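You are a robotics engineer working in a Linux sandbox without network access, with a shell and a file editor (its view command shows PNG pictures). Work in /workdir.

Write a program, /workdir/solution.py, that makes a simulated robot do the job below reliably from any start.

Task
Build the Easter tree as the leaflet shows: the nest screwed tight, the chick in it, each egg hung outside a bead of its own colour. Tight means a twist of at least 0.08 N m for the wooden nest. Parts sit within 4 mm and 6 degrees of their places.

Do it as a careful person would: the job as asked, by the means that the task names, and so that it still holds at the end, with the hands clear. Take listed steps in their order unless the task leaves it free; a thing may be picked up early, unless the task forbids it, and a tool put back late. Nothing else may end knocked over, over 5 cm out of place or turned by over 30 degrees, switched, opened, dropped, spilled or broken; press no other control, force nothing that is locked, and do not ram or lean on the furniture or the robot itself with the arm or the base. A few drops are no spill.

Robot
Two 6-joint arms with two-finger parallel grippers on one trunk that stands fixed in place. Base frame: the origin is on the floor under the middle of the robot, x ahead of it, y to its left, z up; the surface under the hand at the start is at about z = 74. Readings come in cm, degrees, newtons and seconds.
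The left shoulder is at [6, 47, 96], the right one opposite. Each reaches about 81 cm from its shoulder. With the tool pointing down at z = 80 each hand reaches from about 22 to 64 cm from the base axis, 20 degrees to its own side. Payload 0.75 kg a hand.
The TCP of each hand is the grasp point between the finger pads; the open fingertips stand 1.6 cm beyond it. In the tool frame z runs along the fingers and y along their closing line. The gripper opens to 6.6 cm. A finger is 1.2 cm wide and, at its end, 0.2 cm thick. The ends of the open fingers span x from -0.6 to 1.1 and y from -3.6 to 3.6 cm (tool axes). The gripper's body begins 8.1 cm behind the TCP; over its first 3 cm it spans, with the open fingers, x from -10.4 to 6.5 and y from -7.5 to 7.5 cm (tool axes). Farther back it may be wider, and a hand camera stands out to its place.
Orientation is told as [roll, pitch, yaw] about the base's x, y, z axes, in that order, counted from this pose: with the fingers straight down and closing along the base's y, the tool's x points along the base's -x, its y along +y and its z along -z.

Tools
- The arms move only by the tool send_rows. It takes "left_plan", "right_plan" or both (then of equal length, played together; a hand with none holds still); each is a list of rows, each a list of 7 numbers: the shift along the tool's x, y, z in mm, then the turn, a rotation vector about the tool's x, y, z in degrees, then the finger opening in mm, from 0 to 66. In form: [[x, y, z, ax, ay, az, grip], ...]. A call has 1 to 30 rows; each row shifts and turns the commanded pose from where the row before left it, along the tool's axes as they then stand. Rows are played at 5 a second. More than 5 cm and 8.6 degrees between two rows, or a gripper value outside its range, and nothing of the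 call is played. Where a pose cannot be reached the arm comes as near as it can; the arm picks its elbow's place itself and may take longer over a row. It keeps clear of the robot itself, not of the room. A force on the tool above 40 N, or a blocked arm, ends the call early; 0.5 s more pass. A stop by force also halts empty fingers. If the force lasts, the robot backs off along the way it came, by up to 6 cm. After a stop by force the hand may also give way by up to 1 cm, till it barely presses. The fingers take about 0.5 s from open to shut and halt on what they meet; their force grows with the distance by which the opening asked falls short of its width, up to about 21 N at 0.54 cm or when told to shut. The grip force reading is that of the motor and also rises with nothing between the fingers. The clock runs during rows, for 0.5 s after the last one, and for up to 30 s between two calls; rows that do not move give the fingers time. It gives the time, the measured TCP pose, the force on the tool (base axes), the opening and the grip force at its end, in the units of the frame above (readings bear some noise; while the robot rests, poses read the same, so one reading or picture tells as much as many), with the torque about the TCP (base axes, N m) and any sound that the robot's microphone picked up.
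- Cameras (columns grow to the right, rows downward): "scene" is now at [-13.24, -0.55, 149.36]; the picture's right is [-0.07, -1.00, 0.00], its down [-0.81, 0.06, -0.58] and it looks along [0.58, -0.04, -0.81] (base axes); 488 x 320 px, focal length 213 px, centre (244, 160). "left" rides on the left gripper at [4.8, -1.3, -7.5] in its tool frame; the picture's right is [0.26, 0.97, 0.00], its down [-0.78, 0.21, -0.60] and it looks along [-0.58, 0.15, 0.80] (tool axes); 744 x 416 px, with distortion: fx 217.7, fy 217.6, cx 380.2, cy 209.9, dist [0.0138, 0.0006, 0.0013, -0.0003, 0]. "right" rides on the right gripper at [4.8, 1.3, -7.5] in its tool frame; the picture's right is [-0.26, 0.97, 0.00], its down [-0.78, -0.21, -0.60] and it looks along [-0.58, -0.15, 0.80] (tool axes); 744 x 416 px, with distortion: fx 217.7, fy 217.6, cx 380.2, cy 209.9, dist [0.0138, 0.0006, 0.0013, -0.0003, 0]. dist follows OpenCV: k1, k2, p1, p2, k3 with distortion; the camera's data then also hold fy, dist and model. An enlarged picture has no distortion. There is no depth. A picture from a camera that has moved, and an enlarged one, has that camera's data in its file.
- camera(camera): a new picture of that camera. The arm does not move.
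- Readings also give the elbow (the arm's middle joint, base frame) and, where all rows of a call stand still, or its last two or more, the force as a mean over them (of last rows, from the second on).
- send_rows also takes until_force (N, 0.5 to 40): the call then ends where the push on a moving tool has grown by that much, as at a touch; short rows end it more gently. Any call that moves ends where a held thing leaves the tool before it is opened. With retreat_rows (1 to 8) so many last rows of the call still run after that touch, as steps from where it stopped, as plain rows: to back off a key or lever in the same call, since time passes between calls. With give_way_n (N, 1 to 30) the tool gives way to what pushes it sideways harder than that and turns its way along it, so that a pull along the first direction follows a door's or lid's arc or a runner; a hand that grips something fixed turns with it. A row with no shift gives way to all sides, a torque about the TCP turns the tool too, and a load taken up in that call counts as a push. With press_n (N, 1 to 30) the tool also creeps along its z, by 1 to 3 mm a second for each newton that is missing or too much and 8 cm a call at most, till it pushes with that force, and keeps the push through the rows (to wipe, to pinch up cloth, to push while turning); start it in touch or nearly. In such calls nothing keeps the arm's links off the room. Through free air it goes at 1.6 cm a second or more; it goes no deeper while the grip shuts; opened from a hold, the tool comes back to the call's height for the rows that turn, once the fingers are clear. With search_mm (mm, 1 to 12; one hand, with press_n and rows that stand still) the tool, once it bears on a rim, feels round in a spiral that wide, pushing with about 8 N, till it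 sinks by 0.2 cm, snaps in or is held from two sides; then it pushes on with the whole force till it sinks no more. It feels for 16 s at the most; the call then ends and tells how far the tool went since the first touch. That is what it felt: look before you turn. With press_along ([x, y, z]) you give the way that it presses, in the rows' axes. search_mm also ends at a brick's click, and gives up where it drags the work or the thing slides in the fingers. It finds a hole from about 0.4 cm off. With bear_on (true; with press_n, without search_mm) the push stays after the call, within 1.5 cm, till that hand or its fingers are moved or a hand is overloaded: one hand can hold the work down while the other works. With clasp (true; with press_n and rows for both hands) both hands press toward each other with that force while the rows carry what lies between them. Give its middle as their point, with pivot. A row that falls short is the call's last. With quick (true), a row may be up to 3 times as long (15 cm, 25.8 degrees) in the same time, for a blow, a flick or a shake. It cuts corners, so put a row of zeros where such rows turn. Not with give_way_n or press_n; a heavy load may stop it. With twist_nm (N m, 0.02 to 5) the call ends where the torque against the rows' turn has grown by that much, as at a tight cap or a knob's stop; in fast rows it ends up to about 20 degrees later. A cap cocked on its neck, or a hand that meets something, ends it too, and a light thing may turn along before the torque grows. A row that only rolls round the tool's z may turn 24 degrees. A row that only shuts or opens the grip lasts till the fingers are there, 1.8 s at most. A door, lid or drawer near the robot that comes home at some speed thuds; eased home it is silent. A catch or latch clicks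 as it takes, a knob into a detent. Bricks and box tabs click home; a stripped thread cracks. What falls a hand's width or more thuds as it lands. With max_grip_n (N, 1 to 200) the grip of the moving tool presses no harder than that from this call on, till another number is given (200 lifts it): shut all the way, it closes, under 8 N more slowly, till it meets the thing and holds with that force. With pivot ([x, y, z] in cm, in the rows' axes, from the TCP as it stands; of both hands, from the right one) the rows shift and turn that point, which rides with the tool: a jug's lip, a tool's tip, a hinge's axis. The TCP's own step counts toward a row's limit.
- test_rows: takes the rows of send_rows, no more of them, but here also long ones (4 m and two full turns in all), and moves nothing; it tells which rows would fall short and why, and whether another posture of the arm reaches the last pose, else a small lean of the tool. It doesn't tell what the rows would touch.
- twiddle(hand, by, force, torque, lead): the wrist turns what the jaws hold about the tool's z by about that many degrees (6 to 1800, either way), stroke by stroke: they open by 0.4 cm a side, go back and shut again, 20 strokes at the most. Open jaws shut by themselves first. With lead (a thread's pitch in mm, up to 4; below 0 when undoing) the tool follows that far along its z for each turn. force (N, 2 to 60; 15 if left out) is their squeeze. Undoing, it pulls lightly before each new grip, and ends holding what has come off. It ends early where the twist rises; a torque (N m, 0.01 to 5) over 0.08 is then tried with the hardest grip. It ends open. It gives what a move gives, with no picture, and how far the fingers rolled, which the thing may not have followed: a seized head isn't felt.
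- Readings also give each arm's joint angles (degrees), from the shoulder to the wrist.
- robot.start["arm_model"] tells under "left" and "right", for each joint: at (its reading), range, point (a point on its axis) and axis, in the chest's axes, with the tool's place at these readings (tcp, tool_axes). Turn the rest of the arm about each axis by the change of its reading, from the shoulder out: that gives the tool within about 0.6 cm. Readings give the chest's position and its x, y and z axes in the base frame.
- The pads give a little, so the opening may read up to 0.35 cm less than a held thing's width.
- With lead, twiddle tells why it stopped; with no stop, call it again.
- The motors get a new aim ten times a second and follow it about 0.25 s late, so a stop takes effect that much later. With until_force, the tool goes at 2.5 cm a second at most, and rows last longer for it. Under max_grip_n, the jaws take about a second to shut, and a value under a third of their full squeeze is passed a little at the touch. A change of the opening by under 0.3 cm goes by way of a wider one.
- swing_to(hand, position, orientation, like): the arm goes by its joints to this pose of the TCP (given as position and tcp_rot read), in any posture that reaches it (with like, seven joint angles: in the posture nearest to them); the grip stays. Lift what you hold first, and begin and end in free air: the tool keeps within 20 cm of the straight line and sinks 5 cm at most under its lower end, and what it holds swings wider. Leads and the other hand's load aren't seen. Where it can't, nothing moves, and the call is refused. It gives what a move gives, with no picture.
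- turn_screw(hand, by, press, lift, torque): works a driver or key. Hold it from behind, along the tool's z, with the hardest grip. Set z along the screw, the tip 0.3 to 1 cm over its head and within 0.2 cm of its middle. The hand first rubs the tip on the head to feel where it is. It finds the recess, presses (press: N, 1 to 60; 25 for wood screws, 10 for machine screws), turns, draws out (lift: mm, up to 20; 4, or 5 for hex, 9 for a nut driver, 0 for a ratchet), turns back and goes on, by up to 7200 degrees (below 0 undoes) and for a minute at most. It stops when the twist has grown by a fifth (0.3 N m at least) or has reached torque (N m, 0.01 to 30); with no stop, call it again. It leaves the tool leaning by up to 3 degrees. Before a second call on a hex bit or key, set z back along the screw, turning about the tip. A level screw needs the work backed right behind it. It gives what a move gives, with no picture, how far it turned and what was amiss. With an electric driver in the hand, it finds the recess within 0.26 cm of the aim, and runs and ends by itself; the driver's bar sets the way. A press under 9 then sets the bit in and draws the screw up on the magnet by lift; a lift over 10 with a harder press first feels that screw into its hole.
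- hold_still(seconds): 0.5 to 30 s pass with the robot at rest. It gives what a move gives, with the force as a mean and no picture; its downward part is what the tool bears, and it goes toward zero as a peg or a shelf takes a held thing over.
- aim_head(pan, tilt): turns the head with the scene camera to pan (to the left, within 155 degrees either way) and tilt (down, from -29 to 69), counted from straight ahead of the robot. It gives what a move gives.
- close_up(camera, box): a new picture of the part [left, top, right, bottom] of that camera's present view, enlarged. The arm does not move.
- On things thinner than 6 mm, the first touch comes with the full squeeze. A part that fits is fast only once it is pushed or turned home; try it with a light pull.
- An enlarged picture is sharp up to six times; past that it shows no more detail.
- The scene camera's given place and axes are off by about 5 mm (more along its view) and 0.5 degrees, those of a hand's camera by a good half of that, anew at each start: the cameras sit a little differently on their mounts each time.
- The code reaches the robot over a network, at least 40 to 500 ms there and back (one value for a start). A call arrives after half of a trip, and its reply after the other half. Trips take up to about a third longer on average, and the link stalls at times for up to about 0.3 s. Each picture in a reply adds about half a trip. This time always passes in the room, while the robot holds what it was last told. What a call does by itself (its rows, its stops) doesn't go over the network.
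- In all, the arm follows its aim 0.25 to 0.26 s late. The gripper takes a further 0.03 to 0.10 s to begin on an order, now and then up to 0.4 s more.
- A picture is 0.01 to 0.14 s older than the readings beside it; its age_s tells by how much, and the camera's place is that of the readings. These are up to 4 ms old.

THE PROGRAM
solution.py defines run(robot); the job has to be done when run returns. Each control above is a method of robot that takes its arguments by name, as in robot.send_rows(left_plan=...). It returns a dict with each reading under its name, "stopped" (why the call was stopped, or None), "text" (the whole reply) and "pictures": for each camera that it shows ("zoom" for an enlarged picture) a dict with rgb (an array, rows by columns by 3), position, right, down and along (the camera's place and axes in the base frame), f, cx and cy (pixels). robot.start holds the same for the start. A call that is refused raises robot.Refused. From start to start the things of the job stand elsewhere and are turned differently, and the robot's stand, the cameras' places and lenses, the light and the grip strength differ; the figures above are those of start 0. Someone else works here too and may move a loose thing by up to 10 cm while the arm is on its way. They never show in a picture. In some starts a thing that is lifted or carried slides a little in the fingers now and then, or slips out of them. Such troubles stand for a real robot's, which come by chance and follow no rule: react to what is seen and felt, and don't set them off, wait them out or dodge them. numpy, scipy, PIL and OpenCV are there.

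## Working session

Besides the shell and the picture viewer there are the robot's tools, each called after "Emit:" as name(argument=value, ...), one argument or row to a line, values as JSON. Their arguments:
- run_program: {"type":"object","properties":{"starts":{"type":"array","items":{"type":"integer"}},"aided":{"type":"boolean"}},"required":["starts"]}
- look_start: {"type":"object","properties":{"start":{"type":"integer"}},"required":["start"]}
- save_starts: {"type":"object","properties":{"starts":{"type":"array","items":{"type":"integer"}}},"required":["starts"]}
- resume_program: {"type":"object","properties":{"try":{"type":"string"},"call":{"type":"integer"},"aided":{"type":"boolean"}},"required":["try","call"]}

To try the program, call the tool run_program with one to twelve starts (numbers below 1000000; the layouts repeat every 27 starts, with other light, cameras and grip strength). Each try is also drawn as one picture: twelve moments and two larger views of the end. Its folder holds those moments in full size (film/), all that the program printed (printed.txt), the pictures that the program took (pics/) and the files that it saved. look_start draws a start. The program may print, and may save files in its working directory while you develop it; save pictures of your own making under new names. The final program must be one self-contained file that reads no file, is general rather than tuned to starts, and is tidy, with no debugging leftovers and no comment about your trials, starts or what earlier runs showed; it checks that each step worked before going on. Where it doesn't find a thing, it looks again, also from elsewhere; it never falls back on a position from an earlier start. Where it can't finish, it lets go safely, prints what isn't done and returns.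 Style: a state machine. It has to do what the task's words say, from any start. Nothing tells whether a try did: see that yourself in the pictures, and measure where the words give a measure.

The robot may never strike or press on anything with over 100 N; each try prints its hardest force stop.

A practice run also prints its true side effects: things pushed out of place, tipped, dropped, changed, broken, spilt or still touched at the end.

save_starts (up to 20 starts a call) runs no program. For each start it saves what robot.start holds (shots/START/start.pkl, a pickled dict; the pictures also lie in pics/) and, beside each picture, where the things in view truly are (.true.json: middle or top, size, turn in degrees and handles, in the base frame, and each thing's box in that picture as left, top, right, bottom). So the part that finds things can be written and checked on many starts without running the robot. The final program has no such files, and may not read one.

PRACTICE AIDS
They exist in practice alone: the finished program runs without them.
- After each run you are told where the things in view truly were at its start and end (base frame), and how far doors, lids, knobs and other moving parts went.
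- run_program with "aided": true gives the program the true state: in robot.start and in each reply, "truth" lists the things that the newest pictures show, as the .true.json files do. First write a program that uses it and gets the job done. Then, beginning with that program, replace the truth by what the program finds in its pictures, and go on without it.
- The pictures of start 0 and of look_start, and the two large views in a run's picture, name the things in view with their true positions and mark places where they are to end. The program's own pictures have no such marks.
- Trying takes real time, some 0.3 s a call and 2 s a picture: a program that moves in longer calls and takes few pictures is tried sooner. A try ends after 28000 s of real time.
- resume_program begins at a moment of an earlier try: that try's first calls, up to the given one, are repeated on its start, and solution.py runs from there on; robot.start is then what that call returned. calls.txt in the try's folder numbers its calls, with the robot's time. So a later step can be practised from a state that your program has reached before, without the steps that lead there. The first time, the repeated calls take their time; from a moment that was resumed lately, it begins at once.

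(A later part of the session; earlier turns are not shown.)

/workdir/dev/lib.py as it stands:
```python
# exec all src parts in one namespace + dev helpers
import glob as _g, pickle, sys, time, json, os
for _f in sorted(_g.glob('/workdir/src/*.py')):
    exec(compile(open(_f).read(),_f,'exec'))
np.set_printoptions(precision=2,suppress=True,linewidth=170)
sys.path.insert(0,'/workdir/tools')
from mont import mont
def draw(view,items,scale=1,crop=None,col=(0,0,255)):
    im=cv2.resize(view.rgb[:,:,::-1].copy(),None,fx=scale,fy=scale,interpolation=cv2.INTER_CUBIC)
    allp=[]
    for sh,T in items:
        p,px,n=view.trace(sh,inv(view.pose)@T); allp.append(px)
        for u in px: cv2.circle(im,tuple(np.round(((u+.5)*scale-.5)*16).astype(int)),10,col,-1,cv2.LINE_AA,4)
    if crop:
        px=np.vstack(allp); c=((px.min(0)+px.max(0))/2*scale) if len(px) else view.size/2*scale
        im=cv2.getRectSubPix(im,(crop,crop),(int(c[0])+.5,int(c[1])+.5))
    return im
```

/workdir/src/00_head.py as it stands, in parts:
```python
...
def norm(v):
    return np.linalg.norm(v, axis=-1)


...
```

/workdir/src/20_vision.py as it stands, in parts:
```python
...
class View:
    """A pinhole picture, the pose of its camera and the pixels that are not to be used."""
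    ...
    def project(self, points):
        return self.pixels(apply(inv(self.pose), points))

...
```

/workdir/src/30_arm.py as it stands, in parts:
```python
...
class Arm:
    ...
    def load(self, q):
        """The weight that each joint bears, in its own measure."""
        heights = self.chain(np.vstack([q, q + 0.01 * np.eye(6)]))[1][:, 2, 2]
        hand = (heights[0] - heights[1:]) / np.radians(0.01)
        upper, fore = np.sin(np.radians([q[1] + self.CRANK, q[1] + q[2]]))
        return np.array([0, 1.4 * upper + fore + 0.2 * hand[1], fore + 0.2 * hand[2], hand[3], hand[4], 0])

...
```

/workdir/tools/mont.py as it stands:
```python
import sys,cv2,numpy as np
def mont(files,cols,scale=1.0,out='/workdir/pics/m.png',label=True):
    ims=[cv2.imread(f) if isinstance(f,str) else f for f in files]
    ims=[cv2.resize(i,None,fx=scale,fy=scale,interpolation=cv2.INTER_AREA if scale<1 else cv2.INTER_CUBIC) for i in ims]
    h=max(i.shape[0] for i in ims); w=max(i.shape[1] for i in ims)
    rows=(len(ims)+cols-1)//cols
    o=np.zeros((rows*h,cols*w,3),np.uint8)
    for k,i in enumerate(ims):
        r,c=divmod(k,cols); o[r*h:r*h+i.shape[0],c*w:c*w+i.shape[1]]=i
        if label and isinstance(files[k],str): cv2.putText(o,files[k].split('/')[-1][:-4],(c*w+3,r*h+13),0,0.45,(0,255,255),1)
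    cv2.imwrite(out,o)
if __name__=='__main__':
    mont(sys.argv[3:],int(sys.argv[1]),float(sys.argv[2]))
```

Emit:
run_program(
  starts=[5,6,9,10,12,13,15,18,19,22,24,26],
  aided=true,
)

```text
start 5: the program ran to its end; ended at 24 s after 28 calls; force stops 0; side effects: none; picture: runs/014_start5/film.png
truly, at the start (base frame, cm): long trunk piece middle [40.3, 20.9, 79.2], turned -166.0 degrees; longest branch middle [32.7, 3.0, 75.7], turned -90.0 degrees; hanging egg middle [68.0, -53.3, 77.1], turned -90.0 degrees; hanging egg middle [35.6, -42.7, 77.7], turned -126.0 degrees; short trunk piece middle [53.0, 19.3, 77.7], turned -127.0 degrees; long branch middle [32.7, -27.0, 75.7], turned -90.0 degrees; hanging egg middle [45.5, -56.6, 75.3], turned 159.0 degrees; hanging egg middle [63.3, -39.4, 77.1], turned 135.0 degrees; short trunk piece middle [44.4, 13.7, 77.7], turned -149.0 degrees; short branch middle [37.7, 5.4, 75.7], turned -93.0 degrees; hanging egg middle [44.8, -25.1, 77.7], turned 2.0 degrees; hanging egg middle [43.1, -57.6, 75.3], turned 168.0 degrees; studded trunk piece middle [56.1, 32.6, 76.7], turned 130.0 degrees; shortest branch middle [39.0, -27.0, 75.7], turned -90.0 degrees; hanging egg middle [50.5, -25.2, 77.7], turned 66.0 degrees; hanging egg middle [38.1, -9.6, 77.7], turned 171.0 degrees
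truly, at the end (base frame, cm): long trunk piece middle [40.3, 20.9, 79.2], turned -166.0 degrees; longest branch middle [32.7, 3.0, 75.7], turned -90.0 degrees; hanging egg middle [35.6, -42.7, 77.7], turned -126.0 degrees; short trunk piece middle [53.0, 19.3, 77.7], turned -127.0 degrees; long branch middle [32.7, -27.0, 75.7], turned -90.0 degrees; short trunk piece middle [44.4, 13.7, 77.7], turned -149.0 degrees; short branch middle [37.7, 5.4, 75.7], turned -93.0 degrees; hanging egg middle [44.8, -25.1, 77.7], turned 2.0 degrees; hanging egg middle [43.1, -57.6, 75.3], turned 168.0 degrees; studded trunk piece middle [56.1, 32.6, 76.7], turned 130.0 degrees; shortest branch middle [39.0, -27.0, 75.7], turned -90.0 degrees; hanging egg middle [50.5, -25.2, 77.7], turned 66.0 degrees; wooden chick middle [66.3, 14.8, 76.2], turned -164.0 degrees; wooden nest middle [55.4, 2.2, 75.8], turned 96.0 degrees; yellow gift box right front ear middle [31.9, 63.5, 74.1], turned to -0.0 degrees (shut 90.0, open 0.0); yellow gift box right inner wall middle [39.5, 57.2, 74.1], turned to -0.0 degrees (shut 90.0, open 0.0)
truly, parts that move: yellow gift box right front ear turns from 90 (shut) to 0 (open) degrees: -0 at the start, -0 to -0 on the way, -0 at the end; yellow gift box right inner wall turns from 90 (shut) to 0 (open) degrees: -0 at the start, -0 to -0 on the way, -0 at the end

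start 6: the program ran to its end; ended at 19 s after 28 calls; force stops 0; side effects: none; picture: runs/014_start6/film.png
truly, at the start (base frame, cm): long trunk piece middle [47.3, 13.8, 79.2], turned 176.0 degrees; longest branch middle [37.1, 10.1, 75.7], turned -97.0 degrees; hanging egg middle [71.2, -49.7, 77.1], turned 82.0 degrees; short trunk piece middle [68.9, 20.2, 77.4], turned 128.0 degrees; long branch middle [37.7, -32.0, 75.7], turned -90.0 degrees; hanging egg middle [60.5, -63.5, 77.1], turned 9.0 degrees; hanging egg middle [37.7, -11.1, 77.7], turned 5.0 degrees; short trunk piece middle [59.9, -2.9, 77.7], turned 74.0 degrees; short branch middle [44.0, -2.0, 75.7], turned -90.0 degrees; hanging egg middle [50.3, -33.3, 77.7], turned -6.0 degrees; hanging egg middle [41.2, -52.0, 77.7], turned -13.0 degrees; studded trunk piece middle [56.3, 14.9, 77.3], turned -20.0 degrees; shortest branch middle [44.0, -32.0, 75.7], turned -90.0 degrees; hanging egg middle [63.6, -31.5, 77.7], turned 90.0 degrees; hanging egg middle [44.3, -45.8, 77.7], turned 43.0 degrees; wooden chick middle [49.9, -2.3, 76.8], turned 78.0 degrees
truly, at the end (base frame, cm): long trunk piece middle [47.3, 13.8, 79.2], turned 176.0 degrees; longest branch middle [37.1, 10.1, 75.7], turned -97.0 degrees; hanging egg middle [56.5, -35.6, 77.3], turned 19.0 degrees; short trunk piece middle [68.9, 20.2, 77.4], turned 128.0 degrees; long branch middle [37.7, -32.0, 75.7], turned -90.0 degrees; hanging egg middle [60.5, -63.5, 77.1], turned 9.0 degrees; hanging egg middle [37.7, -11.1, 77.7], turned 5.0 degrees; short branch middle [44.0, -2.0, 75.7], turned -90.0 degrees; hanging egg middle [50.3, -33.3, 77.7], turned -6.0 degrees; hanging egg middle [41.2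, -52.0, 77.7], turned -13.0 degrees; studded trunk piece middle [56.3, 14.9, 77.3], turned -20.0 degrees; shortest branch middle [44.0, -32.0, 75.7], turned -90.0 degrees; hanging egg middle [63.6, -31.5, 77.7], turned 90.0 degrees; hanging egg middle [44.3, -45.8, 77.7], turned 43.0 degrees; wooden chick middle [49.9, -2.3, 76.8], turned 78.0 degrees; wooden nest middle [64.9, 9.3, 75.8], turned -143.0 degrees
truly, parts that move: yellow gift box right front ear turns from 90 (shut) to 0 (open) degrees: -0 at the start, -0 to -0 on the way, -0 at the end; yellow gift box right wall top turns from 90 (shut) to 0 (open) degrees: -0 at the start, -0 to -0 on the way, -0 at the end

start 9: the program ran to its end; ended at 22 s after 28 calls; force stops 0; side effects: none; picture: runs/014_start9/film.png
truly, at the start (base frame, cm): long trunk piece middle [40.4, 7.7, 79.2], turned 149.0 degrees; longest branch middle [32.7, -7.0, 75.7], turned -90.0 degrees; hanging egg middle [41.9, -56.5, 77.7], turned -137.0 degrees; hanging egg middle [51.4, -35.2, 77.7], turned 98.0 degrees; short trunk piece middle [66.5, 9.2, 75.6], turned 92.0 degrees; long branch middle [32.7, -37.0, 75.7], turned -90.0 degrees; hanging egg middle [38.4, -48.0, 77.7], turned 180.0 degrees; hanging egg middle [71.6, -53.3, 77.1], turned -16.0 degrees; short trunk piece middle [41.9, 13.7, 77.7], turned -67.0 degrees; short branch middle [39.0, -7.0, 75.7], turned -90.0 degrees; hanging egg middle [58.5, -64.8, 77.1], turned -83.0 degrees; hanging egg middle [33.9, -65.6, 77.1], turned -79.0 degrees; studded trunk piece middle [65.6, 14.7, 76.7], turned 111.0 degrees; shortest branch middle [39.0, -37.0, 75.7], turned -90.0 degrees; hanging egg middle [61.2, -46.6, 77.7], turned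 105.0 degrees; hanging egg middle [57.8, -36.5, 77.7], turned 78.0 degrees
truly, at the end (base frame, cm): long trunk piece middle [40.4, 7.7, 79.2], turned 149.0 degrees; longest branch middle [32.7, -7.0, 75.7], turned -90.0 degrees; hanging egg middle [41.9, -56.5, 77.7], turned -137.0 degrees; hanging egg middle [51.4, -35.2, 77.7], turned 98.0 degrees; short trunk piece middle [66.5, 9.2, 75.6], turned 92.0 degrees; long branch middle [32.7, -37.0, 75.7], turned -90.0 degrees; hanging egg middle [38.4, -48.0, 77.7], turned 180.0 degrees; short trunk piece middle [41.9, 13.7, 77.7], turned -67.0 degrees; short branch middle [39.0, -7.0, 75.7], turned -90.0 degrees; hanging egg middle [58.5, -64.8, 77.1], turned -83.0 degrees; hanging egg middle [33.9, -65.6, 77.1], turned -79.0 degrees; studded trunk piece middle [65.6, 14.7, 76.7], turned 111.0 degrees; shortest branch middle [39.0, -37.0, 75.7], turned -90.0 degrees; hanging egg middle [57.8, -36.5, 77.7], turned 78.0 degrees; wooden chick middle [46.0, 2.4, 76.8], turned 0.0 degrees; wooden nest middle [50.0, 17.8, 75.6], turned -103.0 degrees
truly, parts that move: yellow gift box right front ear turns from 90 (shut) to 0 (open) degrees: -0 at the start, -0 to -0 on the way, -0 at the end; yellow gift box front wall turns from 90 (shut) to 0 (open) degrees: 0 at the start, 0 to 0 on the way, 0 at the end

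start 10: the program ran to its end; ended at 29 s after 28 calls; force stops 0; side effects: none; picture: runs/014_start10/film.png
truly, at the start (base frame, cm): long trunk piece middle [40.1, 32.4, 75.6], turned -178.0 degrees; longest branch middle [27.7, 3.0, 75.7], turned -90.0 degrees; hanging egg middle [41.4, -57.6, 75.3], turned 21.0 degrees; hanging egg middle [44.0, -40.8, 77.8], turned -90.0 degrees; short trunk piece middle [30.3, 21.1, 77.7], turned -7.0 degrees; long branch middle [27.7, -27.0, 75.7], turned -90.0 degrees; hanging egg middle [62.0, -47.5, 77.1], turned 142.0 degrees; hanging egg middle [28.1, -42.1, 77.7], turned 0.0 degrees; short trunk piece middle [37.9, 21.9, 77.7], turned 175.0 degrees; short branch middle [34.0, 3.0, 75.7], turned -90.0 degrees; hanging egg middle [33.5, -49.8, 77.7], turned 1.0 degrees; studded trunk piece middle [40.6, 4.2, 77.3], turned -34.0 degrees; shortest branch middle [36.8, -34.2, 75.7], turned -75.0 degrees; hanging egg middle [48.2, -57.1, 75.3], turned 178.0 degrees; hanging egg middle [48.0, -29.4, 77.7], turned -108.0 degrees; wooden chick middle [46.7, 14.3, 76.8], turned -57.0 degrees
truly, at the end (base frame, cm): long trunk piece middle [40.1, 32.4, 75.6], turned -178.0 degrees; longest branch middle [27.7, 3.0, 75.7], turned -90.0 degrees; hanging egg middle [41.4, -57.6, 75.3], turned 21.0 degrees; hanging egg middle [44.0, -40.8, 77.8], turned -90.0 degrees; short trunk piece middle [30.3, 21.1, 77.7], turned -7.0 degrees; long branch middle [27.7, -27.0, 75.7], turned -90.0 degrees; hanging egg middle [28.1, -42.1, 77.7], turned 0.0 degrees; short trunk piece middle [37.9, 21.9, 77.7], turned 175.0 degrees; short branch middle [34.0, 3.0, 75.7], turned -90.0 degrees; hanging egg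 middle [50.7, -58.8, 77.1], turned 66.0 degrees; hanging egg middle [33.5, -49.8, 77.7], turned 1.0 degrees; studded trunk piece middle [40.6, 4.2, 77.3], turned -34.0 degrees; shortest branch middle [36.8, -34.2, 75.7], turned -75.0 degrees; hanging egg middle [48.2, -57.1, 75.3], turned 178.0 degrees; hanging egg middle [48.0, -29.4, 77.7], turned -108.0 degrees; wooden chick middle [46.7, 14.3, 76.8], turned -57.0 degrees

start 12: the program ran to its end; ended at 28 s after 28 calls; force stops 0; side effects: none; picture: runs/014_start12/film.png
truly, at the start (base frame, cm): long trunk piece middle [42.3, 21.7, 79.2], turned -85.0 degrees; longest branch middle [27.7, 3.0, 75.7], turned -90.0 degrees; hanging egg middle [32.3, -15.2, 77.7], turned -4.0 degrees; hanging egg middle [35.7, -43.5, 77.7], turned 9.0 degrees; short trunk piece middle [35.6, 17.9, 77.7], turned 83.0 degrees; long branch middle [27.7, -27.0, 75.7], turned -90.0 degrees; hanging egg middle [39.4, -57.1, 77.1], turned 152.0 degrees; short trunk piece middle [49.0, 21.4, 77.7], turned 117.0 degrees; short branch middle [34.0, 3.0, 75.7], turned -90.0 degrees; hanging egg middle [48.4, -49.4, 77.7], turned 26.0 degrees; hanging egg middle [39.0, -31.2, 77.7], turned -127.0 degrees; studded trunk piece middle [52.6, 9.7, 77.3], turned 1.0 degrees; shortest branch middle [34.0, -27.0, 75.7], turned -90.0 degrees; hanging egg middle [49.2, -25.3, 77.7], turned -110.0 degrees; wooden nest middle [39.0, 27.9, 75.5], turned 91.0 degrees; project board middle [40.5, -12.0, 74.9], turned -90.0 degrees
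truly, at the end (base frame, cm): long trunk piece middle [42.3, 21.7, 79.2], turned -85.0 degrees; longest branch middle [27.7, 3.0, 75.7], turned -90.0 degrees; hanging egg middle [35.7, -43.5, 77.7], turned 9.0 degrees; short trunk piece middle [35.6, 17.9, 77.7], turned 83.0 degrees; long branch middle [27.7, -27.0, 75.7], turned -90.0 degrees; hanging egg middle [39.4, -57.1, 77.1], turned 152.0 degrees; short trunk piece middle [49.0, 21.4, 77.7], turned 117.0 degrees; short branch middle [34.0, 3.0, 75.7], turned -90.0 degrees; hanging egg middle [39.0, -31.2, 77.7], turned -127.0 degrees; studded trunk piece middle [52.6, 9.7, 77.3], turned 1.0 degrees; shortest branch middle [34.0, -27.0, 75.7], turned -90.0 degrees; hanging egg middle [49.2, -25.3, 77.7], turned -110.0 degrees; wooden chick middle [68.2, 15.8, 76.2], turned -157.0 degrees; wooden nest middle [39.0, 27.9, 75.5], turned 91.0 degrees; yellow gift box right inner wall middle [34.5, 57.2, 74.1], turned to -0.0 degrees (shut 90.0, open 0.0); yellow gift box right wall top middle [34.5, 60.0, 74.1], turned to -0.0 degrees (shut 90.0, open 0.0)
truly, parts that move: yellow gift box right inner wall turns from 90 (shut) to 0 (open) degrees: -0 at the start, -0 to -0 on the way, -0 at the end; yellow gift box right wall top turns from 90 (shut) to 0 (open) degrees: -0 at the start, -0 to -0 on the way, -0 at the end

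start 13: the program ran to its end; ended at 17 s after 28 calls; force stops 0; side effects: none; picture: runs/014_start13/film.png
truly, at the start (base frame, cm): long trunk piece middle [35.4, 14.1, 79.2], turned 10.0 degrees; longest branch middle [27.7, -7.0, 75.7], turned -90.0 degrees; hanging egg middle [56.8, -66.8, 75.6], turned -6.0 degrees; hanging egg middle [48.6, -35.6, 77.7], turned 104.0 degrees; short trunk piece middle [39.7, 22.3, 77.1], turned -12.0 degrees; long branch middle [27.7, -37.0, 75.7], turned -90.0 degrees; hanging egg middle [35.6, -67.0, 77.1], turned 100.0 degrees; hanging egg middle [47.9, -41.6, 77.7], turned 32.0 degrees; short trunk piece middle [45.5, 10.6, 77.7], turned 159.0 degrees; short branch middle [34.0, -7.0, 75.7], turned -90.0 degrees; hanging egg middle [37.9, -48.8, 77.7], turned -81.0 degrees; hanging egg middle [36.9, -54.4, 77.7], turned -4.0 degrees; studded trunk piece middle [50.6, 21.8, 75.6], turned -173.0 degrees; shortest branch middle [34.0, -37.0, 75.7], turned -90.0 degrees; hanging egg middle [48.2, -51.1, 77.7], turned 163.0 degrees; hanging egg middle [61.9, -51.9, 77.1], turned -113.0 degrees
truly, at the end (base frame, cm): long trunk piece middle [35.4, 14.1, 79.2], turned 10.0 degrees; longest branch middle [27.7, -7.0, 75.7], turned -90.0 degrees; hanging egg middle [56.8, -66.8, 75.6], turned -6.0 degrees; hanging egg middle [48.6, -35.6, 77.7], turned 104.0 degrees; short trunk piece middle [39.7, 22.3, 77.1], turned -12.0 degrees; long branch middle [27.7, -37.0, 75.7], turned -90.0 degrees; hanging egg middle [35.6, -67.0, 77.1], turned 100.0 degrees; hanging egg middle [47.9, -41.6, 77.7], turned 32.0 degrees; short trunk piece middle [45.5, 10.6, 77.7], turned 159.0 degrees; short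 branch middle [34.0, -7.0, 75.7], turned -90.0 degrees; hanging egg middle [37.9, -48.8, 77.7], turned -81.0 degrees; hanging egg middle [36.9, -54.4, 77.7], turned -4.0 degrees; studded trunk piece middle [50.6, 21.8, 75.6], turned -173.0 degrees; shortest branch middle [34.0, -37.0, 75.7], turned -90.0 degrees; hanging egg middle [48.2, -51.1, 77.7], turned 163.0 degrees; wooden chick middle [39.9, 5.4, 76.8], turned 85.0 degrees
truly, parts that move: yellow gift box right front ear turns from 90 (shut) to 0 (open) degrees: -0 at the start, -0 to -0 on the way, -0 at the end

start 15: the program ran to its end; ended at 30 s after 28 calls; force stops 0; side effects: none; picture: runs/014_start15/film.png
truly, at the start (base frame, cm): long trunk piece middle [37.3, -12.0, 79.2], turned 7.0 degrees; longest branch middle [35.6, 6.0, 75.7], turned -84.0 degrees; hanging egg middle [41.3, -43.9, 77.7], turned 30.0 degrees; hanging egg middle [73.3, -48.8, 75.4], turned -125.0 degrees; short trunk piece middle [43.8, 18.5, 77.7], turned 120.0 degrees; long branch middle [37.7, -27.0, 75.7], turned -90.0 degrees; hanging egg middle [57.8, -45.9, 77.7], turned 134.0 degrees; hanging egg middle [49.4, -34.7, 77.7], turned -53.0 degrees; short trunk piece middle [43.8, 9.5, 77.7], turned 27.0 degrees; short branch middle [57.6, 6.2, 75.7], turned 143.0 degrees; hanging egg middle [47.8, -48.8, 77.7], turned 109.0 degrees; studded trunk piece middle [46.3, 32.6, 76.7], turned 55.0 degrees; shortest branch middle [44.0, -27.0, 75.7], turned -90.0 degrees; hanging egg middle [57.3, -54.1, 77.1], turned -140.0 degrees; hanging egg middle [51.4, -25.7, 77.7], turned -66.0 degrees; wooden chick middle [71.7, 20.4, 75.2], turned -58.0 degrees
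truly, at the end (base frame, cm): long trunk piece middle [37.3, -12.0, 79.2], turned 7.0 degrees; longest branch middle [35.6, 6.0, 75.7], turned -84.0 degrees; hanging egg middle [41.3, -43.9, 77.7], turned 30.0 degrees; short trunk piece middle [43.8, 18.5, 77.7], turned 120.0 degrees; long branch middle [37.7, -27.0, 75.7], turned -90.0 degrees; hanging egg middle [49.4, -34.7, 77.7], turned -53.0 degrees; short trunk piece middle [43.8, 9.5, 77.7], turned 27.0 degrees; hanging egg middle [47.8, -48.8, 77.7], turned 109.0 degrees; studded trunk piece middle [46.3, 32.6, 76.7], turned 55.0 degrees; shortest branch middle [44.0, -27.0, 75.7], turned -90.0 degrees; hanging egg middle [51.4, -25.7, 77.7], turned -66.0 degrees; wooden chick middle [71.7, 20.4, 75.2], turned -58.0 degrees; wooden nest middle [46.1, 24.8, 75.8], turned 172.0 degrees; yellow gift box right front ear middle [37.0, 63.5, 74.1], turned to -0.0 degrees (shut 90.0, open 0.0); yellow gift box right inner wall middle [44.5, 57.2, 74.1], turned to -0.0 degrees (shut 90.0, open 0.0); yellow gift box right wall top middle [44.5, 60.0, 74.1], turned to -0.0 degrees (shut 90.0, open 0.0)
truly, parts that move: yellow gift box right front ear turns from 90 (shut) to 0 (open) degrees: -0 at the start, -0 to -0 on the way, -0 at the end; yellow gift box right inner wall turns from 90 (shut) to 0 (open) degrees: -0 at the start, -0 to -0 on the way, -0 at the end; yellow gift box right wall top turns from 90 (shut) to 0 (open) degrees: -0 at the start, -0 to -0 on the way, -0 at the end

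start 18: the program ran to its end; ended at 16 s after 28 calls; force stops 0; side effects: none; picture: runs/014_start18/film.png
truly, at the start (base frame, cm): long trunk piece middle [29.8, 20.5, 79.2], turned 84.0 degrees; longest branch middle [27.7, 3.0, 75.7], turned -90.0 degrees; hanging egg middle [67.1, -49.4, 77.1], turned 140.0 degrees; hanging egg middle [55.4, -45.4, 77.7], turned -12.0 degrees; short trunk piece middle [59.0, 20.9, 77.3], turned -172.0 degrees; long branch middle [27.7, -27.0, 75.7], turned -90.0 degrees; hanging egg middle [39.1, -58.0, 75.3], turned -175.0 degrees; hanging egg middle [60.5, -57.5, 77.1], turned -42.0 degrees; short trunk piece middle [61.3, 28.7, 75.6], turned -68.0 degrees; short branch middle [34.0, 3.0, 75.7], turned -90.0 degrees; hanging egg middle [45.0, -53.5, 77.1], turned -3.0 degrees; hanging egg middle [61.2, -39.6, 77.1], turned 70.0 degrees; studded trunk piece middle [42.4, -25.6, 77.3], turned -137.0 degrees; shortest branch middle [34.0, -27.0, 75.7], turned -90.0 degrees; hanging egg middle [48.0, -44.9, 77.7], turned 158.0 degrees; hanging egg middle [36.9, -42.4, 77.7], turned 23.0 degrees
truly, at the end (base frame, cm): long trunk piece middle [29.8, 20.5, 79.2], turned 84.0 degrees; longest branch middle [27.7, 3.0, 75.7], turned -90.0 degrees; hanging egg middle [55.4, -45.4, 77.7], turned -12.0 degrees; short trunk piece middle [59.0, 20.9, 77.3], turned -172.0 degrees; hanging egg middle [39.1, -58.0, 75.3], turned -175.0 degrees; short trunk piece middle [61.3, 28.7, 75.6], turned -68.0 degrees; short branch middle [34.0, 3.0, 75.7], turned -90.0 degrees; hanging egg middle [45.0, -53.5, 77.1], turned -3.0 degrees; hanging egg middle [61.2, -39.6, 77.1], turned 70.0 degrees; studded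 trunk piece middle [42.4, -25.6, 77.3], turned -137.0 degrees; shortest branch middle [34.0, -27.0, 75.7], turned -90.0 degrees; hanging egg middle [48.0, -44.9, 77.7], turned 158.0 degrees; hanging egg middle [36.9, -42.4, 77.7], turned 23.0 degrees; wooden chick middle [45.6, 33.2, 76.2], turned -47.0 degrees; wooden nest middle [58.0, 14.8, 75.5], turned 12.0 degrees; yellow gift box right inner wall middle [34.5, 57.2, 74.1], turned to -0.0 degrees (shut 90.0, open 0.0)
truly, parts that move: yellow gift box right inner wall turns from 90 (shut) to 0 (open) degrees: -0 at the start, -0 to -0 on the way, -0 at the end; yellow gift box right wall top turns from 90 (shut) to 0 (open) degrees: -0 at the start, -0 to -0 on the way, -0 at the end; yellow gift box right front ear turns from 90 (shut) to 0 (open) degrees: -0 at the start, -0 to -0 on the way, -0 at the end

start 19: the program ran to its end; ended at 23 s after 28 calls; force stops 0; side effects: none; picture: runs/014_start19/film.png
truly, at the start (base frame, cm): long trunk piece middle [46.2, 31.9, 79.2], turned 97.0 degrees; longest branch middle [27.7, 8.0, 75.7], turned -90.0 degrees; hanging egg middle [52.0, -25.0, 77.8], turned -90.0 degrees; hanging egg middle [39.1, -47.3, 77.1], turned -83.0 degrees; short trunk piece middle [42.1, 6.5, 77.7], turned -154.0 degrees; long branch middle [27.7, -22.0, 75.7], turned -90.0 degrees; hanging egg middle [47.6, -52.2, 75.3], turned 23.0 degrees; short trunk piece middle [60.5, 34.2, 75.6], turned -54.0 degrees; short branch middle [34.0, 8.0, 75.7], turned -90.0 degrees; hanging egg middle [31.7, -38.0, 77.7], turned 23.0 degrees; hanging egg middle [56.5, -34.4, 77.7], turned -172.0 degrees; studded trunk piece middle [41.8, 20.7, 77.3],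 turned -4.0 degrees; shortest branch middle [34.0, -22.0, 75.7], turned -90.0 degrees; hanging egg middle [39.0, -24.3, 77.7], turned 58.0 degrees; hanging egg middle [33.3, -44.0, 77.7], turned 48.0 degrees; wooden chick middle [38.2, 26.0, 76.8], turned 95.0 degrees
truly, at the end (base frame, cm): long trunk piece middle [46.2, 31.9, 79.2], turned 97.0 degrees; longest branch middle [27.7, 8.0, 75.7], turned -90.0 degrees; hanging egg middle [52.0, -25.0, 77.8], turned -90.0 degrees; hanging egg middle [39.1, -47.3, 77.1], turned -83.0 degrees; short trunk piece middle [42.1, 6.5, 77.7], turned -154.0 degrees; hanging egg middle [47.6, -52.2, 75.3], turned 23.0 degrees; hanging egg middle [63.4, -37.0, 77.1], turned -54.0 degrees; short trunk piece middle [60.5, 34.2, 75.6], turned -54.0 degrees; short branch middle [34.0, 8.0, 75.7], turned -90.0 degrees; hanging egg middle [31.7, -38.0, 77.7], turned 23.0 degrees; hanging egg middle [56.5, -34.4, 77.7], turned -172.0 degrees; studded trunk piece middle [41.8, 20.7, 77.3], turned -4.0 degrees; shortest branch middle [34.0, -22.0, 75.7], turned -90.0 degrees; hanging egg middle [39.0, -24.3, 77.7], turned 58.0 degrees; hanging egg middle [33.3, -44.0, 77.7], turned 48.0 degrees; wooden chick middle [38.2, 26.0, 76.8], turned 95.0 degrees

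start 22: the program ran to its end; ended at 21 s after 28 calls; force stops 0; side effects: none; picture: runs/014_start22/film.png
truly, at the start (base frame, cm): long trunk piece middle [62.6, 15.2, 75.6], turned 96.0 degrees; longest branch middle [27.7, -7.0, 75.7], turned -90.0 degrees; hanging egg middle [40.8, -66.6, 77.1], turned 16.0 degrees; hanging egg middle [35.1, -60.3, 77.7], turned 90.0 degrees; short trunk piece middle [35.4, 19.7, 77.1], turned 9.0 degrees; long branch middle [27.7, -37.0, 75.7], turned -90.0 degrees; hanging egg middle [47.5, -49.6, 77.7], turned 4.0 degrees; hanging egg middle [38.7, -52.7, 77.7], turned -149.0 degrees; short trunk piece middle [55.5, 8.1, 77.7], turned -75.0 degrees; short branch middle [34.0, -7.0, 75.7], turned -90.0 degrees; hanging egg middle [32.7, -51.7, 77.7], turned 159.0 degrees; studded trunk piece middle [39.3, -3.6, 77.3], turned 132.0 degrees; shortest branch middle [34.0, -37.0, 75.7], turned -90.0 degrees; hanging egg middle [61.4, -47.6, 77.1], turned -90.0 degrees; wooden chick middle [35.5, 12.6, 76.8], turned 25.0 degrees; wooden nest middle [50.2, -7.9, 75.8], turned -138.0 degrees
truly, at the end (base frame, cm): long trunk piece middle [62.6, 15.2, 75.6], turned 96.0 degrees; longest branch middle [27.7, -7.0, 75.7], turned -90.0 degrees; hanging egg middle [40.8, -66.6, 77.1], turned 16.0 degrees; hanging egg middle [35.1, -60.3, 77.7], turned 90.0 degrees; short trunk piece middle [35.4, 19.7, 77.1], turned 9.0 degrees; long branch middle [27.7, -37.0, 75.7], turned -90.0 degrees; hanging egg middle [47.5, -49.6, 77.7], turned 4.0 degrees; hanging egg middle [38.7, -52.7, 77.7], turned -149.0 degrees; short trunk piece middle [55.5, 8.1, 77.7], turned -75.0 degrees; short branch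 middle [34.0, -7.0, 75.7], turned -90.0 degrees; hanging egg middle [32.7, -51.7, 77.7], turned 159.0 degrees; studded trunk piece middle [39.3, -3.6, 77.3], turned 132.0 degrees; shortest branch middle [34.0, -37.0, 75.7], turned -90.0 degrees; wooden chick middle [35.5, 12.6, 76.8], turned 25.0 degrees; wooden nest middle [50.2, -7.9, 75.8], turned -138.0 degrees; yellow gift box right front ear middle [26.9, 53.5, 74.1], turned to -0.0 degrees (shut 90.0, open 0.0)
truly, parts that move: yellow gift box right front ear turns from 90 (shut) to 0 (open) degrees: -0 at the start, -0 to -0 on the way, -0 at the end

start 24: the program ran to its end; ended at 17 s after 28 calls; force stops 0; side effects: none; picture: runs/014_start24/film.png
truly, at the start (base frame, cm): long trunk piece middle [46.8, 32.7, 75.6], turned 6.0 degrees; longest branch middle [27.7, 3.0, 75.7], turned -90.0 degrees; hanging egg middle [45.2, -57.4, 77.1], turned 156.0 degrees; hanging egg middle [58.3, -40.4, 77.1], turned -66.0 degrees; short trunk piece middle [50.3, 20.1, 77.7], turned -133.0 degrees; long branch middle [27.7, -27.0, 75.7], turned -90.0 degrees; hanging egg middle [52.0, -46.2, 77.8], turned -90.0 degrees; hanging egg middle [54.1, -56.9, 75.3], turned -174.0 degrees; short trunk piece middle [50.9, 3.3, 77.7], turned -68.0 degrees; short branch middle [34.0, 3.0, 75.7], turned -90.0 degrees; hanging egg middle [48.7, -27.4, 77.7], turned -63.0 degrees; hanging egg middle [32.8, -44.5, 77.7], turned 69.0 degrees; studded trunk piece middle [56.7, 18.2, 77.3], turned 120.0 degrees; shortest branch middle [34.0, -27.0, 75.7], turned -90.0 degrees; hanging egg middle [38.7, -50.1, 77.7], turned 22.0 degrees; hanging egg middle [48.1, -39.3, 77.7], turned -60.0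 degrees
truly, at the end (base frame, cm): long trunk piece middle [46.8, 32.7, 75.6], turned 6.0 degrees; longest branch middle [27.7, 3.0, 75.7], turned -90.0 degrees; short trunk piece middle [50.3, 20.1, 77.7], turned -133.0 degrees; long branch middle [27.7, -27.0, 75.7], turned -90.0 degrees; hanging egg middle [52.0, -46.2, 77.8], turned -90.0 degrees; short trunk piece middle [50.9, 3.3, 77.7], turned -68.0 degrees; short branch middle [34.0, 3.0, 75.7], turned -90.0 degrees; hanging egg middle [48.7, -27.4, 77.7], turned -63.0 degrees; hanging egg middle [32.8, -44.5, 77.7], turned 69.0 degrees; studded trunk piece middle [56.7, 18.2, 77.3], turned 120.0 degrees; shortest branch middle [34.0, -27.0, 75.7], turned -90.0 degrees; hanging egg middle [38.7, -50.1, 77.7], turned 22.0 degrees; hanging egg middle [48.1, -39.3, 77.7], turned -60.0 degrees; wooden nest middle [36.4, 21.0, 75.8], turned -159.0 degrees; yellow gift box right inner wall middle [34.5, 57.2, 74.1], turned to -0.0 degrees (shut 90.0, open 0.0); yellow gift box right wall top middle [34.5, 60.0, 74.1], turned to -0.0 degrees (shut 90.0, open 0.0)
truly, parts that move: yellow gift box right inner wall turns from 90 (shut) to 0 (open) degrees: -0 at the start, -0 to -0 on the way, -0 at the end; yellow gift box right wall top turns from 90 (shut) to 0 (open) degrees: -0 at the start, -0 to -0 on the way, -0 at the end; yellow gift box right front ear turns from 90 (shut) to 0 (open) degrees: -0 at the start, -0 to -0 on the way, -0 at the end

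start 26: the program ran to its end; ended at 20 s after 28 calls; force stops 0; side effects: none; picture: runs/014_start26/film.png
truly, at the start (base frame, cm): long trunk piece middle [43.5, 32.3, 78.7], turned 28.0 degrees; longest branch middle [35.4, 15.4, 75.7], turned -89.0 degrees; hanging egg middle [42.5, -48.2, 77.7], turned -139.0 degrees; hanging egg middle [62.1, -54.7, 77.1], turned 170.0 degrees; short trunk piece middle [50.9, 16.0, 77.7], turned -155.0 degrees; long branch middle [32.0, -29.4, 75.7], turned -101.0 degrees; hanging egg middle [45.6, -32.2, 77.7], turned -40.0 degrees; hanging egg middle [39.8, -42.7, 77.7], turned 56.0 degrees; short trunk piece middle [42.1, 26.4, 77.7], turned -15.0 degrees; short branch middle [43.0, 12.7, 75.7], turned -89.0 degrees; hanging egg middle [57.0, -35.4, 77.8], turned -90.0 degrees; hanging egg middle [67.8, -38.1, 75.3], turned 62.0 degrees; studded trunk piece middle [56.6, 22.3, 77.3], turned 129.0 degrees; shortest branch middle [39.0, -27.0, 75.7], turned -90.0 degrees; hanging egg middle [48.2, -57.5, 75.3], turned -15.0 degrees; hanging egg middle [45.7, -40.4, 77.7], turned -120.0 degrees
truly, at the end (base frame, cm): long trunk piece middle [43.5, 32.3, 78.7], turned 28.0 degrees; longest branch middle [35.4, 15.4, 75.7], turned -89.0 degrees; hanging egg middle [42.5, -48.2, 77.7], turned -139.0 degrees; short trunk piece middle [50.9, 16.0, 77.7], turned -155.0 degrees; long branch middle [32.0, -29.4, 75.7], turned -101.0 degrees; hanging egg middle [45.6, -32.2, 77.7], turned -40.0 degrees; hanging egg middle [39.8, -42.7, 77.7], turned 56.0 degrees; short trunk piece middle [42.1, 26.4, 77.7], turned -15.0 degrees; short branch middle [43.0, 12.7, 75.7], turned -89.0 degrees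; hanging egg middle [57.0, -35.4, 77.8], turned -90.0 degrees; studded trunk piece middle [56.6, 22.3, 77.3], turned 129.0 degrees; shortest branch middle [39.0, -27.0, 75.7], turned -90.0 degrees; hanging egg middle [45.7, -40.4, 77.7], turned -120.0 degrees; wooden chick middle [67.2, 29.9, 76.2], turned 129.0 degrees; yellow gift box right front ear middle [31.9, 63.5, 74.1], turned to -0.0 degrees (shut 90.0, open 0.0); yellow gift box right inner wall middle [39.5, 57.2, 74.1], turned to -0.0 degrees (shut 90.0, open 0.0)
truly, parts that move: yellow gift box right front ear turns from 90 (shut) to 0 (open) degrees: -0 at the start, -0 to -0 on the way, -0 at the end; yellow gift box right inner wall turns from 90 (shut) to 0 (open) degrees: -0 at the start, -0 to -0 on the way, -0 at the end
```

```bash
cd /workdir && mkdir -p data && for d in runs/01[34]_start*; do cp $d/survey.pkl data/survey${d##*start}.pkl; done; python3 -c "
import sys; sys.path.insert(0,'dev')
from lib import *
ims=[]
for s in (5,9,10,12,13,15,18,19,22,26):
    D=pickle.load(open(f'data/survey{s}.pkl','rb')); ims.append(D['pano']['rgb'][70:560,150:1400,::-1].copy())
mont(ims,2,0.64)
"
```

```text
(no output)
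```

View /workdir/pics/m.png

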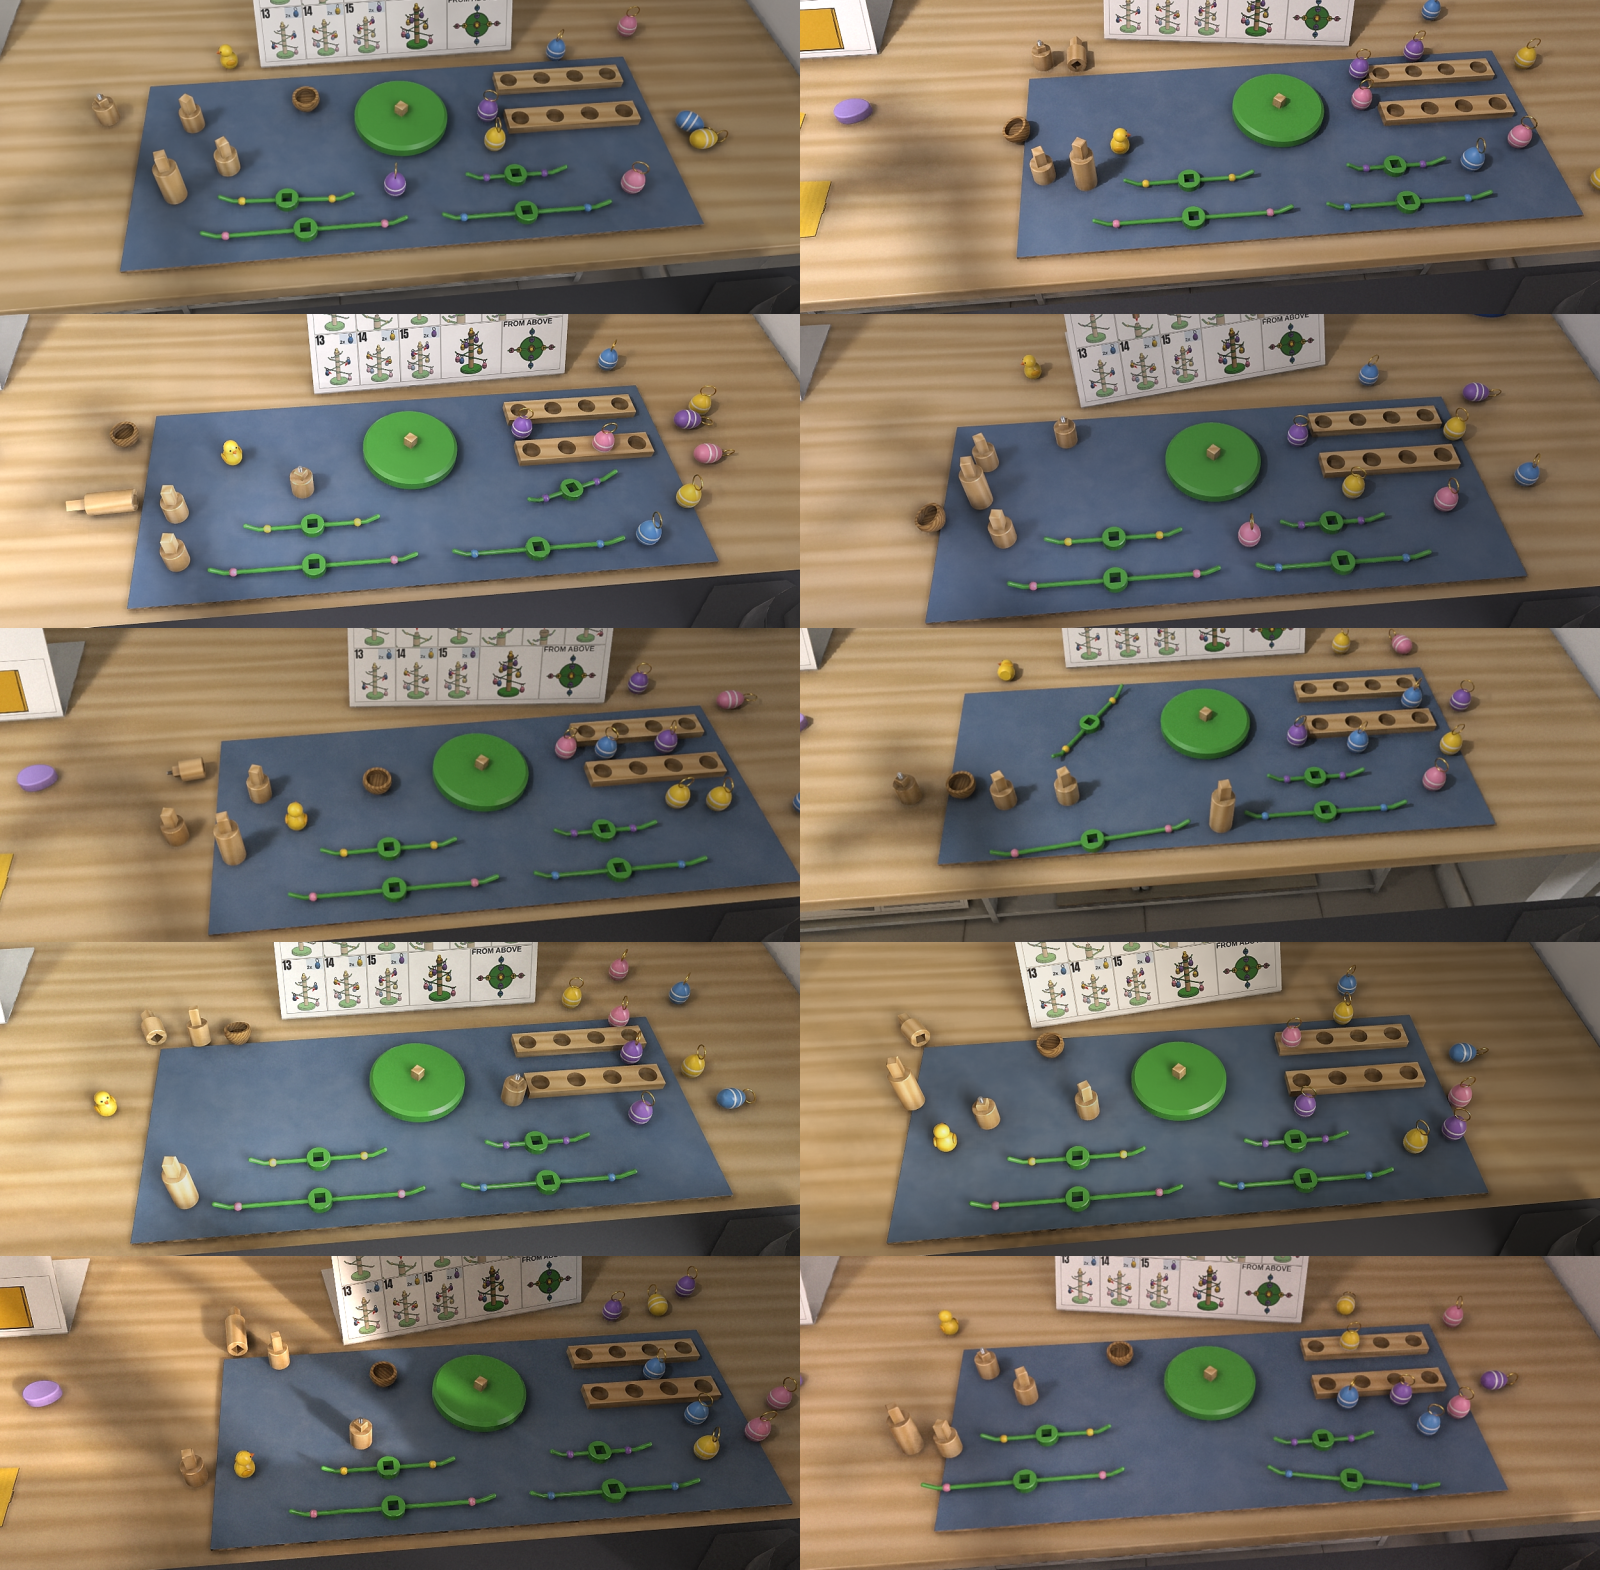

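```bash
cd /workdir && cat >> dev/lib.py <<'EOF'
def truths(D):
    seen={}
    for l in D['truth']:
        for t in l:
            if any(k in t['name'] for k in ('egg','trunk','branch','chick','nest')) and not any(norm(np.subtract(t['centre'],c))<1 for c in seen): seen[tuple(t['centre'])]=t
    return list(seen.values())
EOF
cat > /tmp/c.py <<'EOF'
import sys; sys.path.insert(0,'/workdir/dev')
from lib import *
import glob
rows=[]
for f in sorted(glob.glob('data/survey*.pkl')):
    D=pickle.load(open(f,'rb')); v=View(D['pano'])
    L=np.log(v.smooth+6); ch=np.stack([L[...,0]-L[...,1],L[...,2]-L[...,1]],-1)
    blue=((ch[...,1]-ch[...,0]>0.2)&(ch[...,0]>-0.55)).astype(np.uint8)
    n,lab,st,_=cv2.connectedComponentsWithStats(cv2.morphologyEx(blue,cv2.MORPH_OPEN,np.ones((5,5))))
    m=lab==1+st[1:,4].argmax()
    mat=np.median(ch[m],0); 
    wood=np.median(ch[(ch[...,0]>.05)&(ch[...,1]<-.15)],0)
    print(f,'mat',mat,'wood',wood, 'd',wood-mat)
    cast=(mat+wood)/2
    rows.append(('mat',*(mat-cast))); rows.append(('table',*(wood-cast)))
    for t in truths(D):
        c=np.array(t['centre']); n=t['name']
        if 'egg' in n:
            if t['tilt']>5: continue
            c[2]-=.7
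        if 'trunk' in n and t['tilt']<5: c[2]-=1
        p=v.project(c).astype(int); r=14 if 'branch' in n else 8
        rows.append((n.split()[-1] if 'trunk' not in n else 'trunk',*(np.median(ch[p[1]-r:p[1]+r,p[0]-r:p[0]+r].reshape(-1,2),0)-cast)))
import collections
G=collections.defaultdict(list)
for n,a,b in rows:
    if n=='egg': n+= 'Y' if b<-.4 else 'B' if a<-.1 else 'V' if b>.4 else 'P'
    G[n].append((a,b))
for n,x in G.items(): print(n,len(x),np.mean(x,0),np.min(x,0),np.max(x,0))
EOF
python3 /tmp/c.py
```

```text
data/survey0.pkl mat [-0.13  0.13] wood [ 0.19 -0.33] d [ 0.31 -0.46]
data/survey10.pkl mat [-0.15  0.19] wood [ 0.17 -0.28] d [ 0.32 -0.47]
data/survey12.pkl mat [-0.13  0.2 ] wood [ 0.19 -0.27] d [ 0.32 -0.47]
data/survey13.pkl mat [-0.13  0.15] wood [ 0.19 -0.31] d [ 0.32 -0.47]
data/survey15.pkl mat [-0.14  0.17] wood [ 0.18 -0.3 ] d [ 0.33 -0.47]
data/survey18.pkl mat [-0.15  0.14] wood [ 0.18 -0.32] d [ 0.33 -0.47]
data/survey19.pkl mat [-0.12  0.12] wood [ 0.2  -0.34] d [ 0.32 -0.46]
data/survey22.pkl mat [-0.1   0.13] wood [ 0.23 -0.34] d [ 0.32 -0.47]
data/survey24.pkl mat [-0.23  0.23] wood [ 0.09 -0.23] d [ 0.33 -0.46]
data/survey26.pkl mat [-0.08  0.17] wood [ 0.24 -0.31] d [ 0.33 -0.48]
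data/survey5.pkl mat [-0.15  0.18] wood [ 0.17 -0.29] d [ 0.33 -0.47]
data/survey6.pkl mat [-0.14  0.16] wood [ 0.18 -0.32] d [ 0.33 -0.48]
data/survey9.pkl mat [-0.13  0.2 ] wood [ 0.19 -0.28] d [ 0.32 -0.48]
mat 13 [-0.16  0.23] [-0.16  0.23] [-0.16  0.24]
table 13 [ 0.16 -0.23] [ 0.16 -0.24] [ 0.16 -0.23]
trunk 52 [ 0.19 -0.28] [ 0.03 -0.35] [ 0.24 -0.11]
branch 52 [-0.55 -0.56] [-0.61 -0.72] [-0.21  0.2 ]
eggP 25 [0.36 0.12] [ 0.13 -0.31] [0.45 0.34]
eggB 20 [-0.32  0.34] [-0.39  0.2 ] [-0.14  0.4 ]
eggY 22 [ 0.16 -0.86] [ 0.13 -1.  ] [ 0.19 -0.67]
eggV 21 [0.28 0.57] [0.23 0.46] [0.31 0.63]
chick 13 [ 0.14 -0.88] [ 0.03 -1.13] [ 0.18 -0.51]
nest 10 [ 0.26 -0.38] [ 0.23 -0.42] [ 0.27 -0.36]
```

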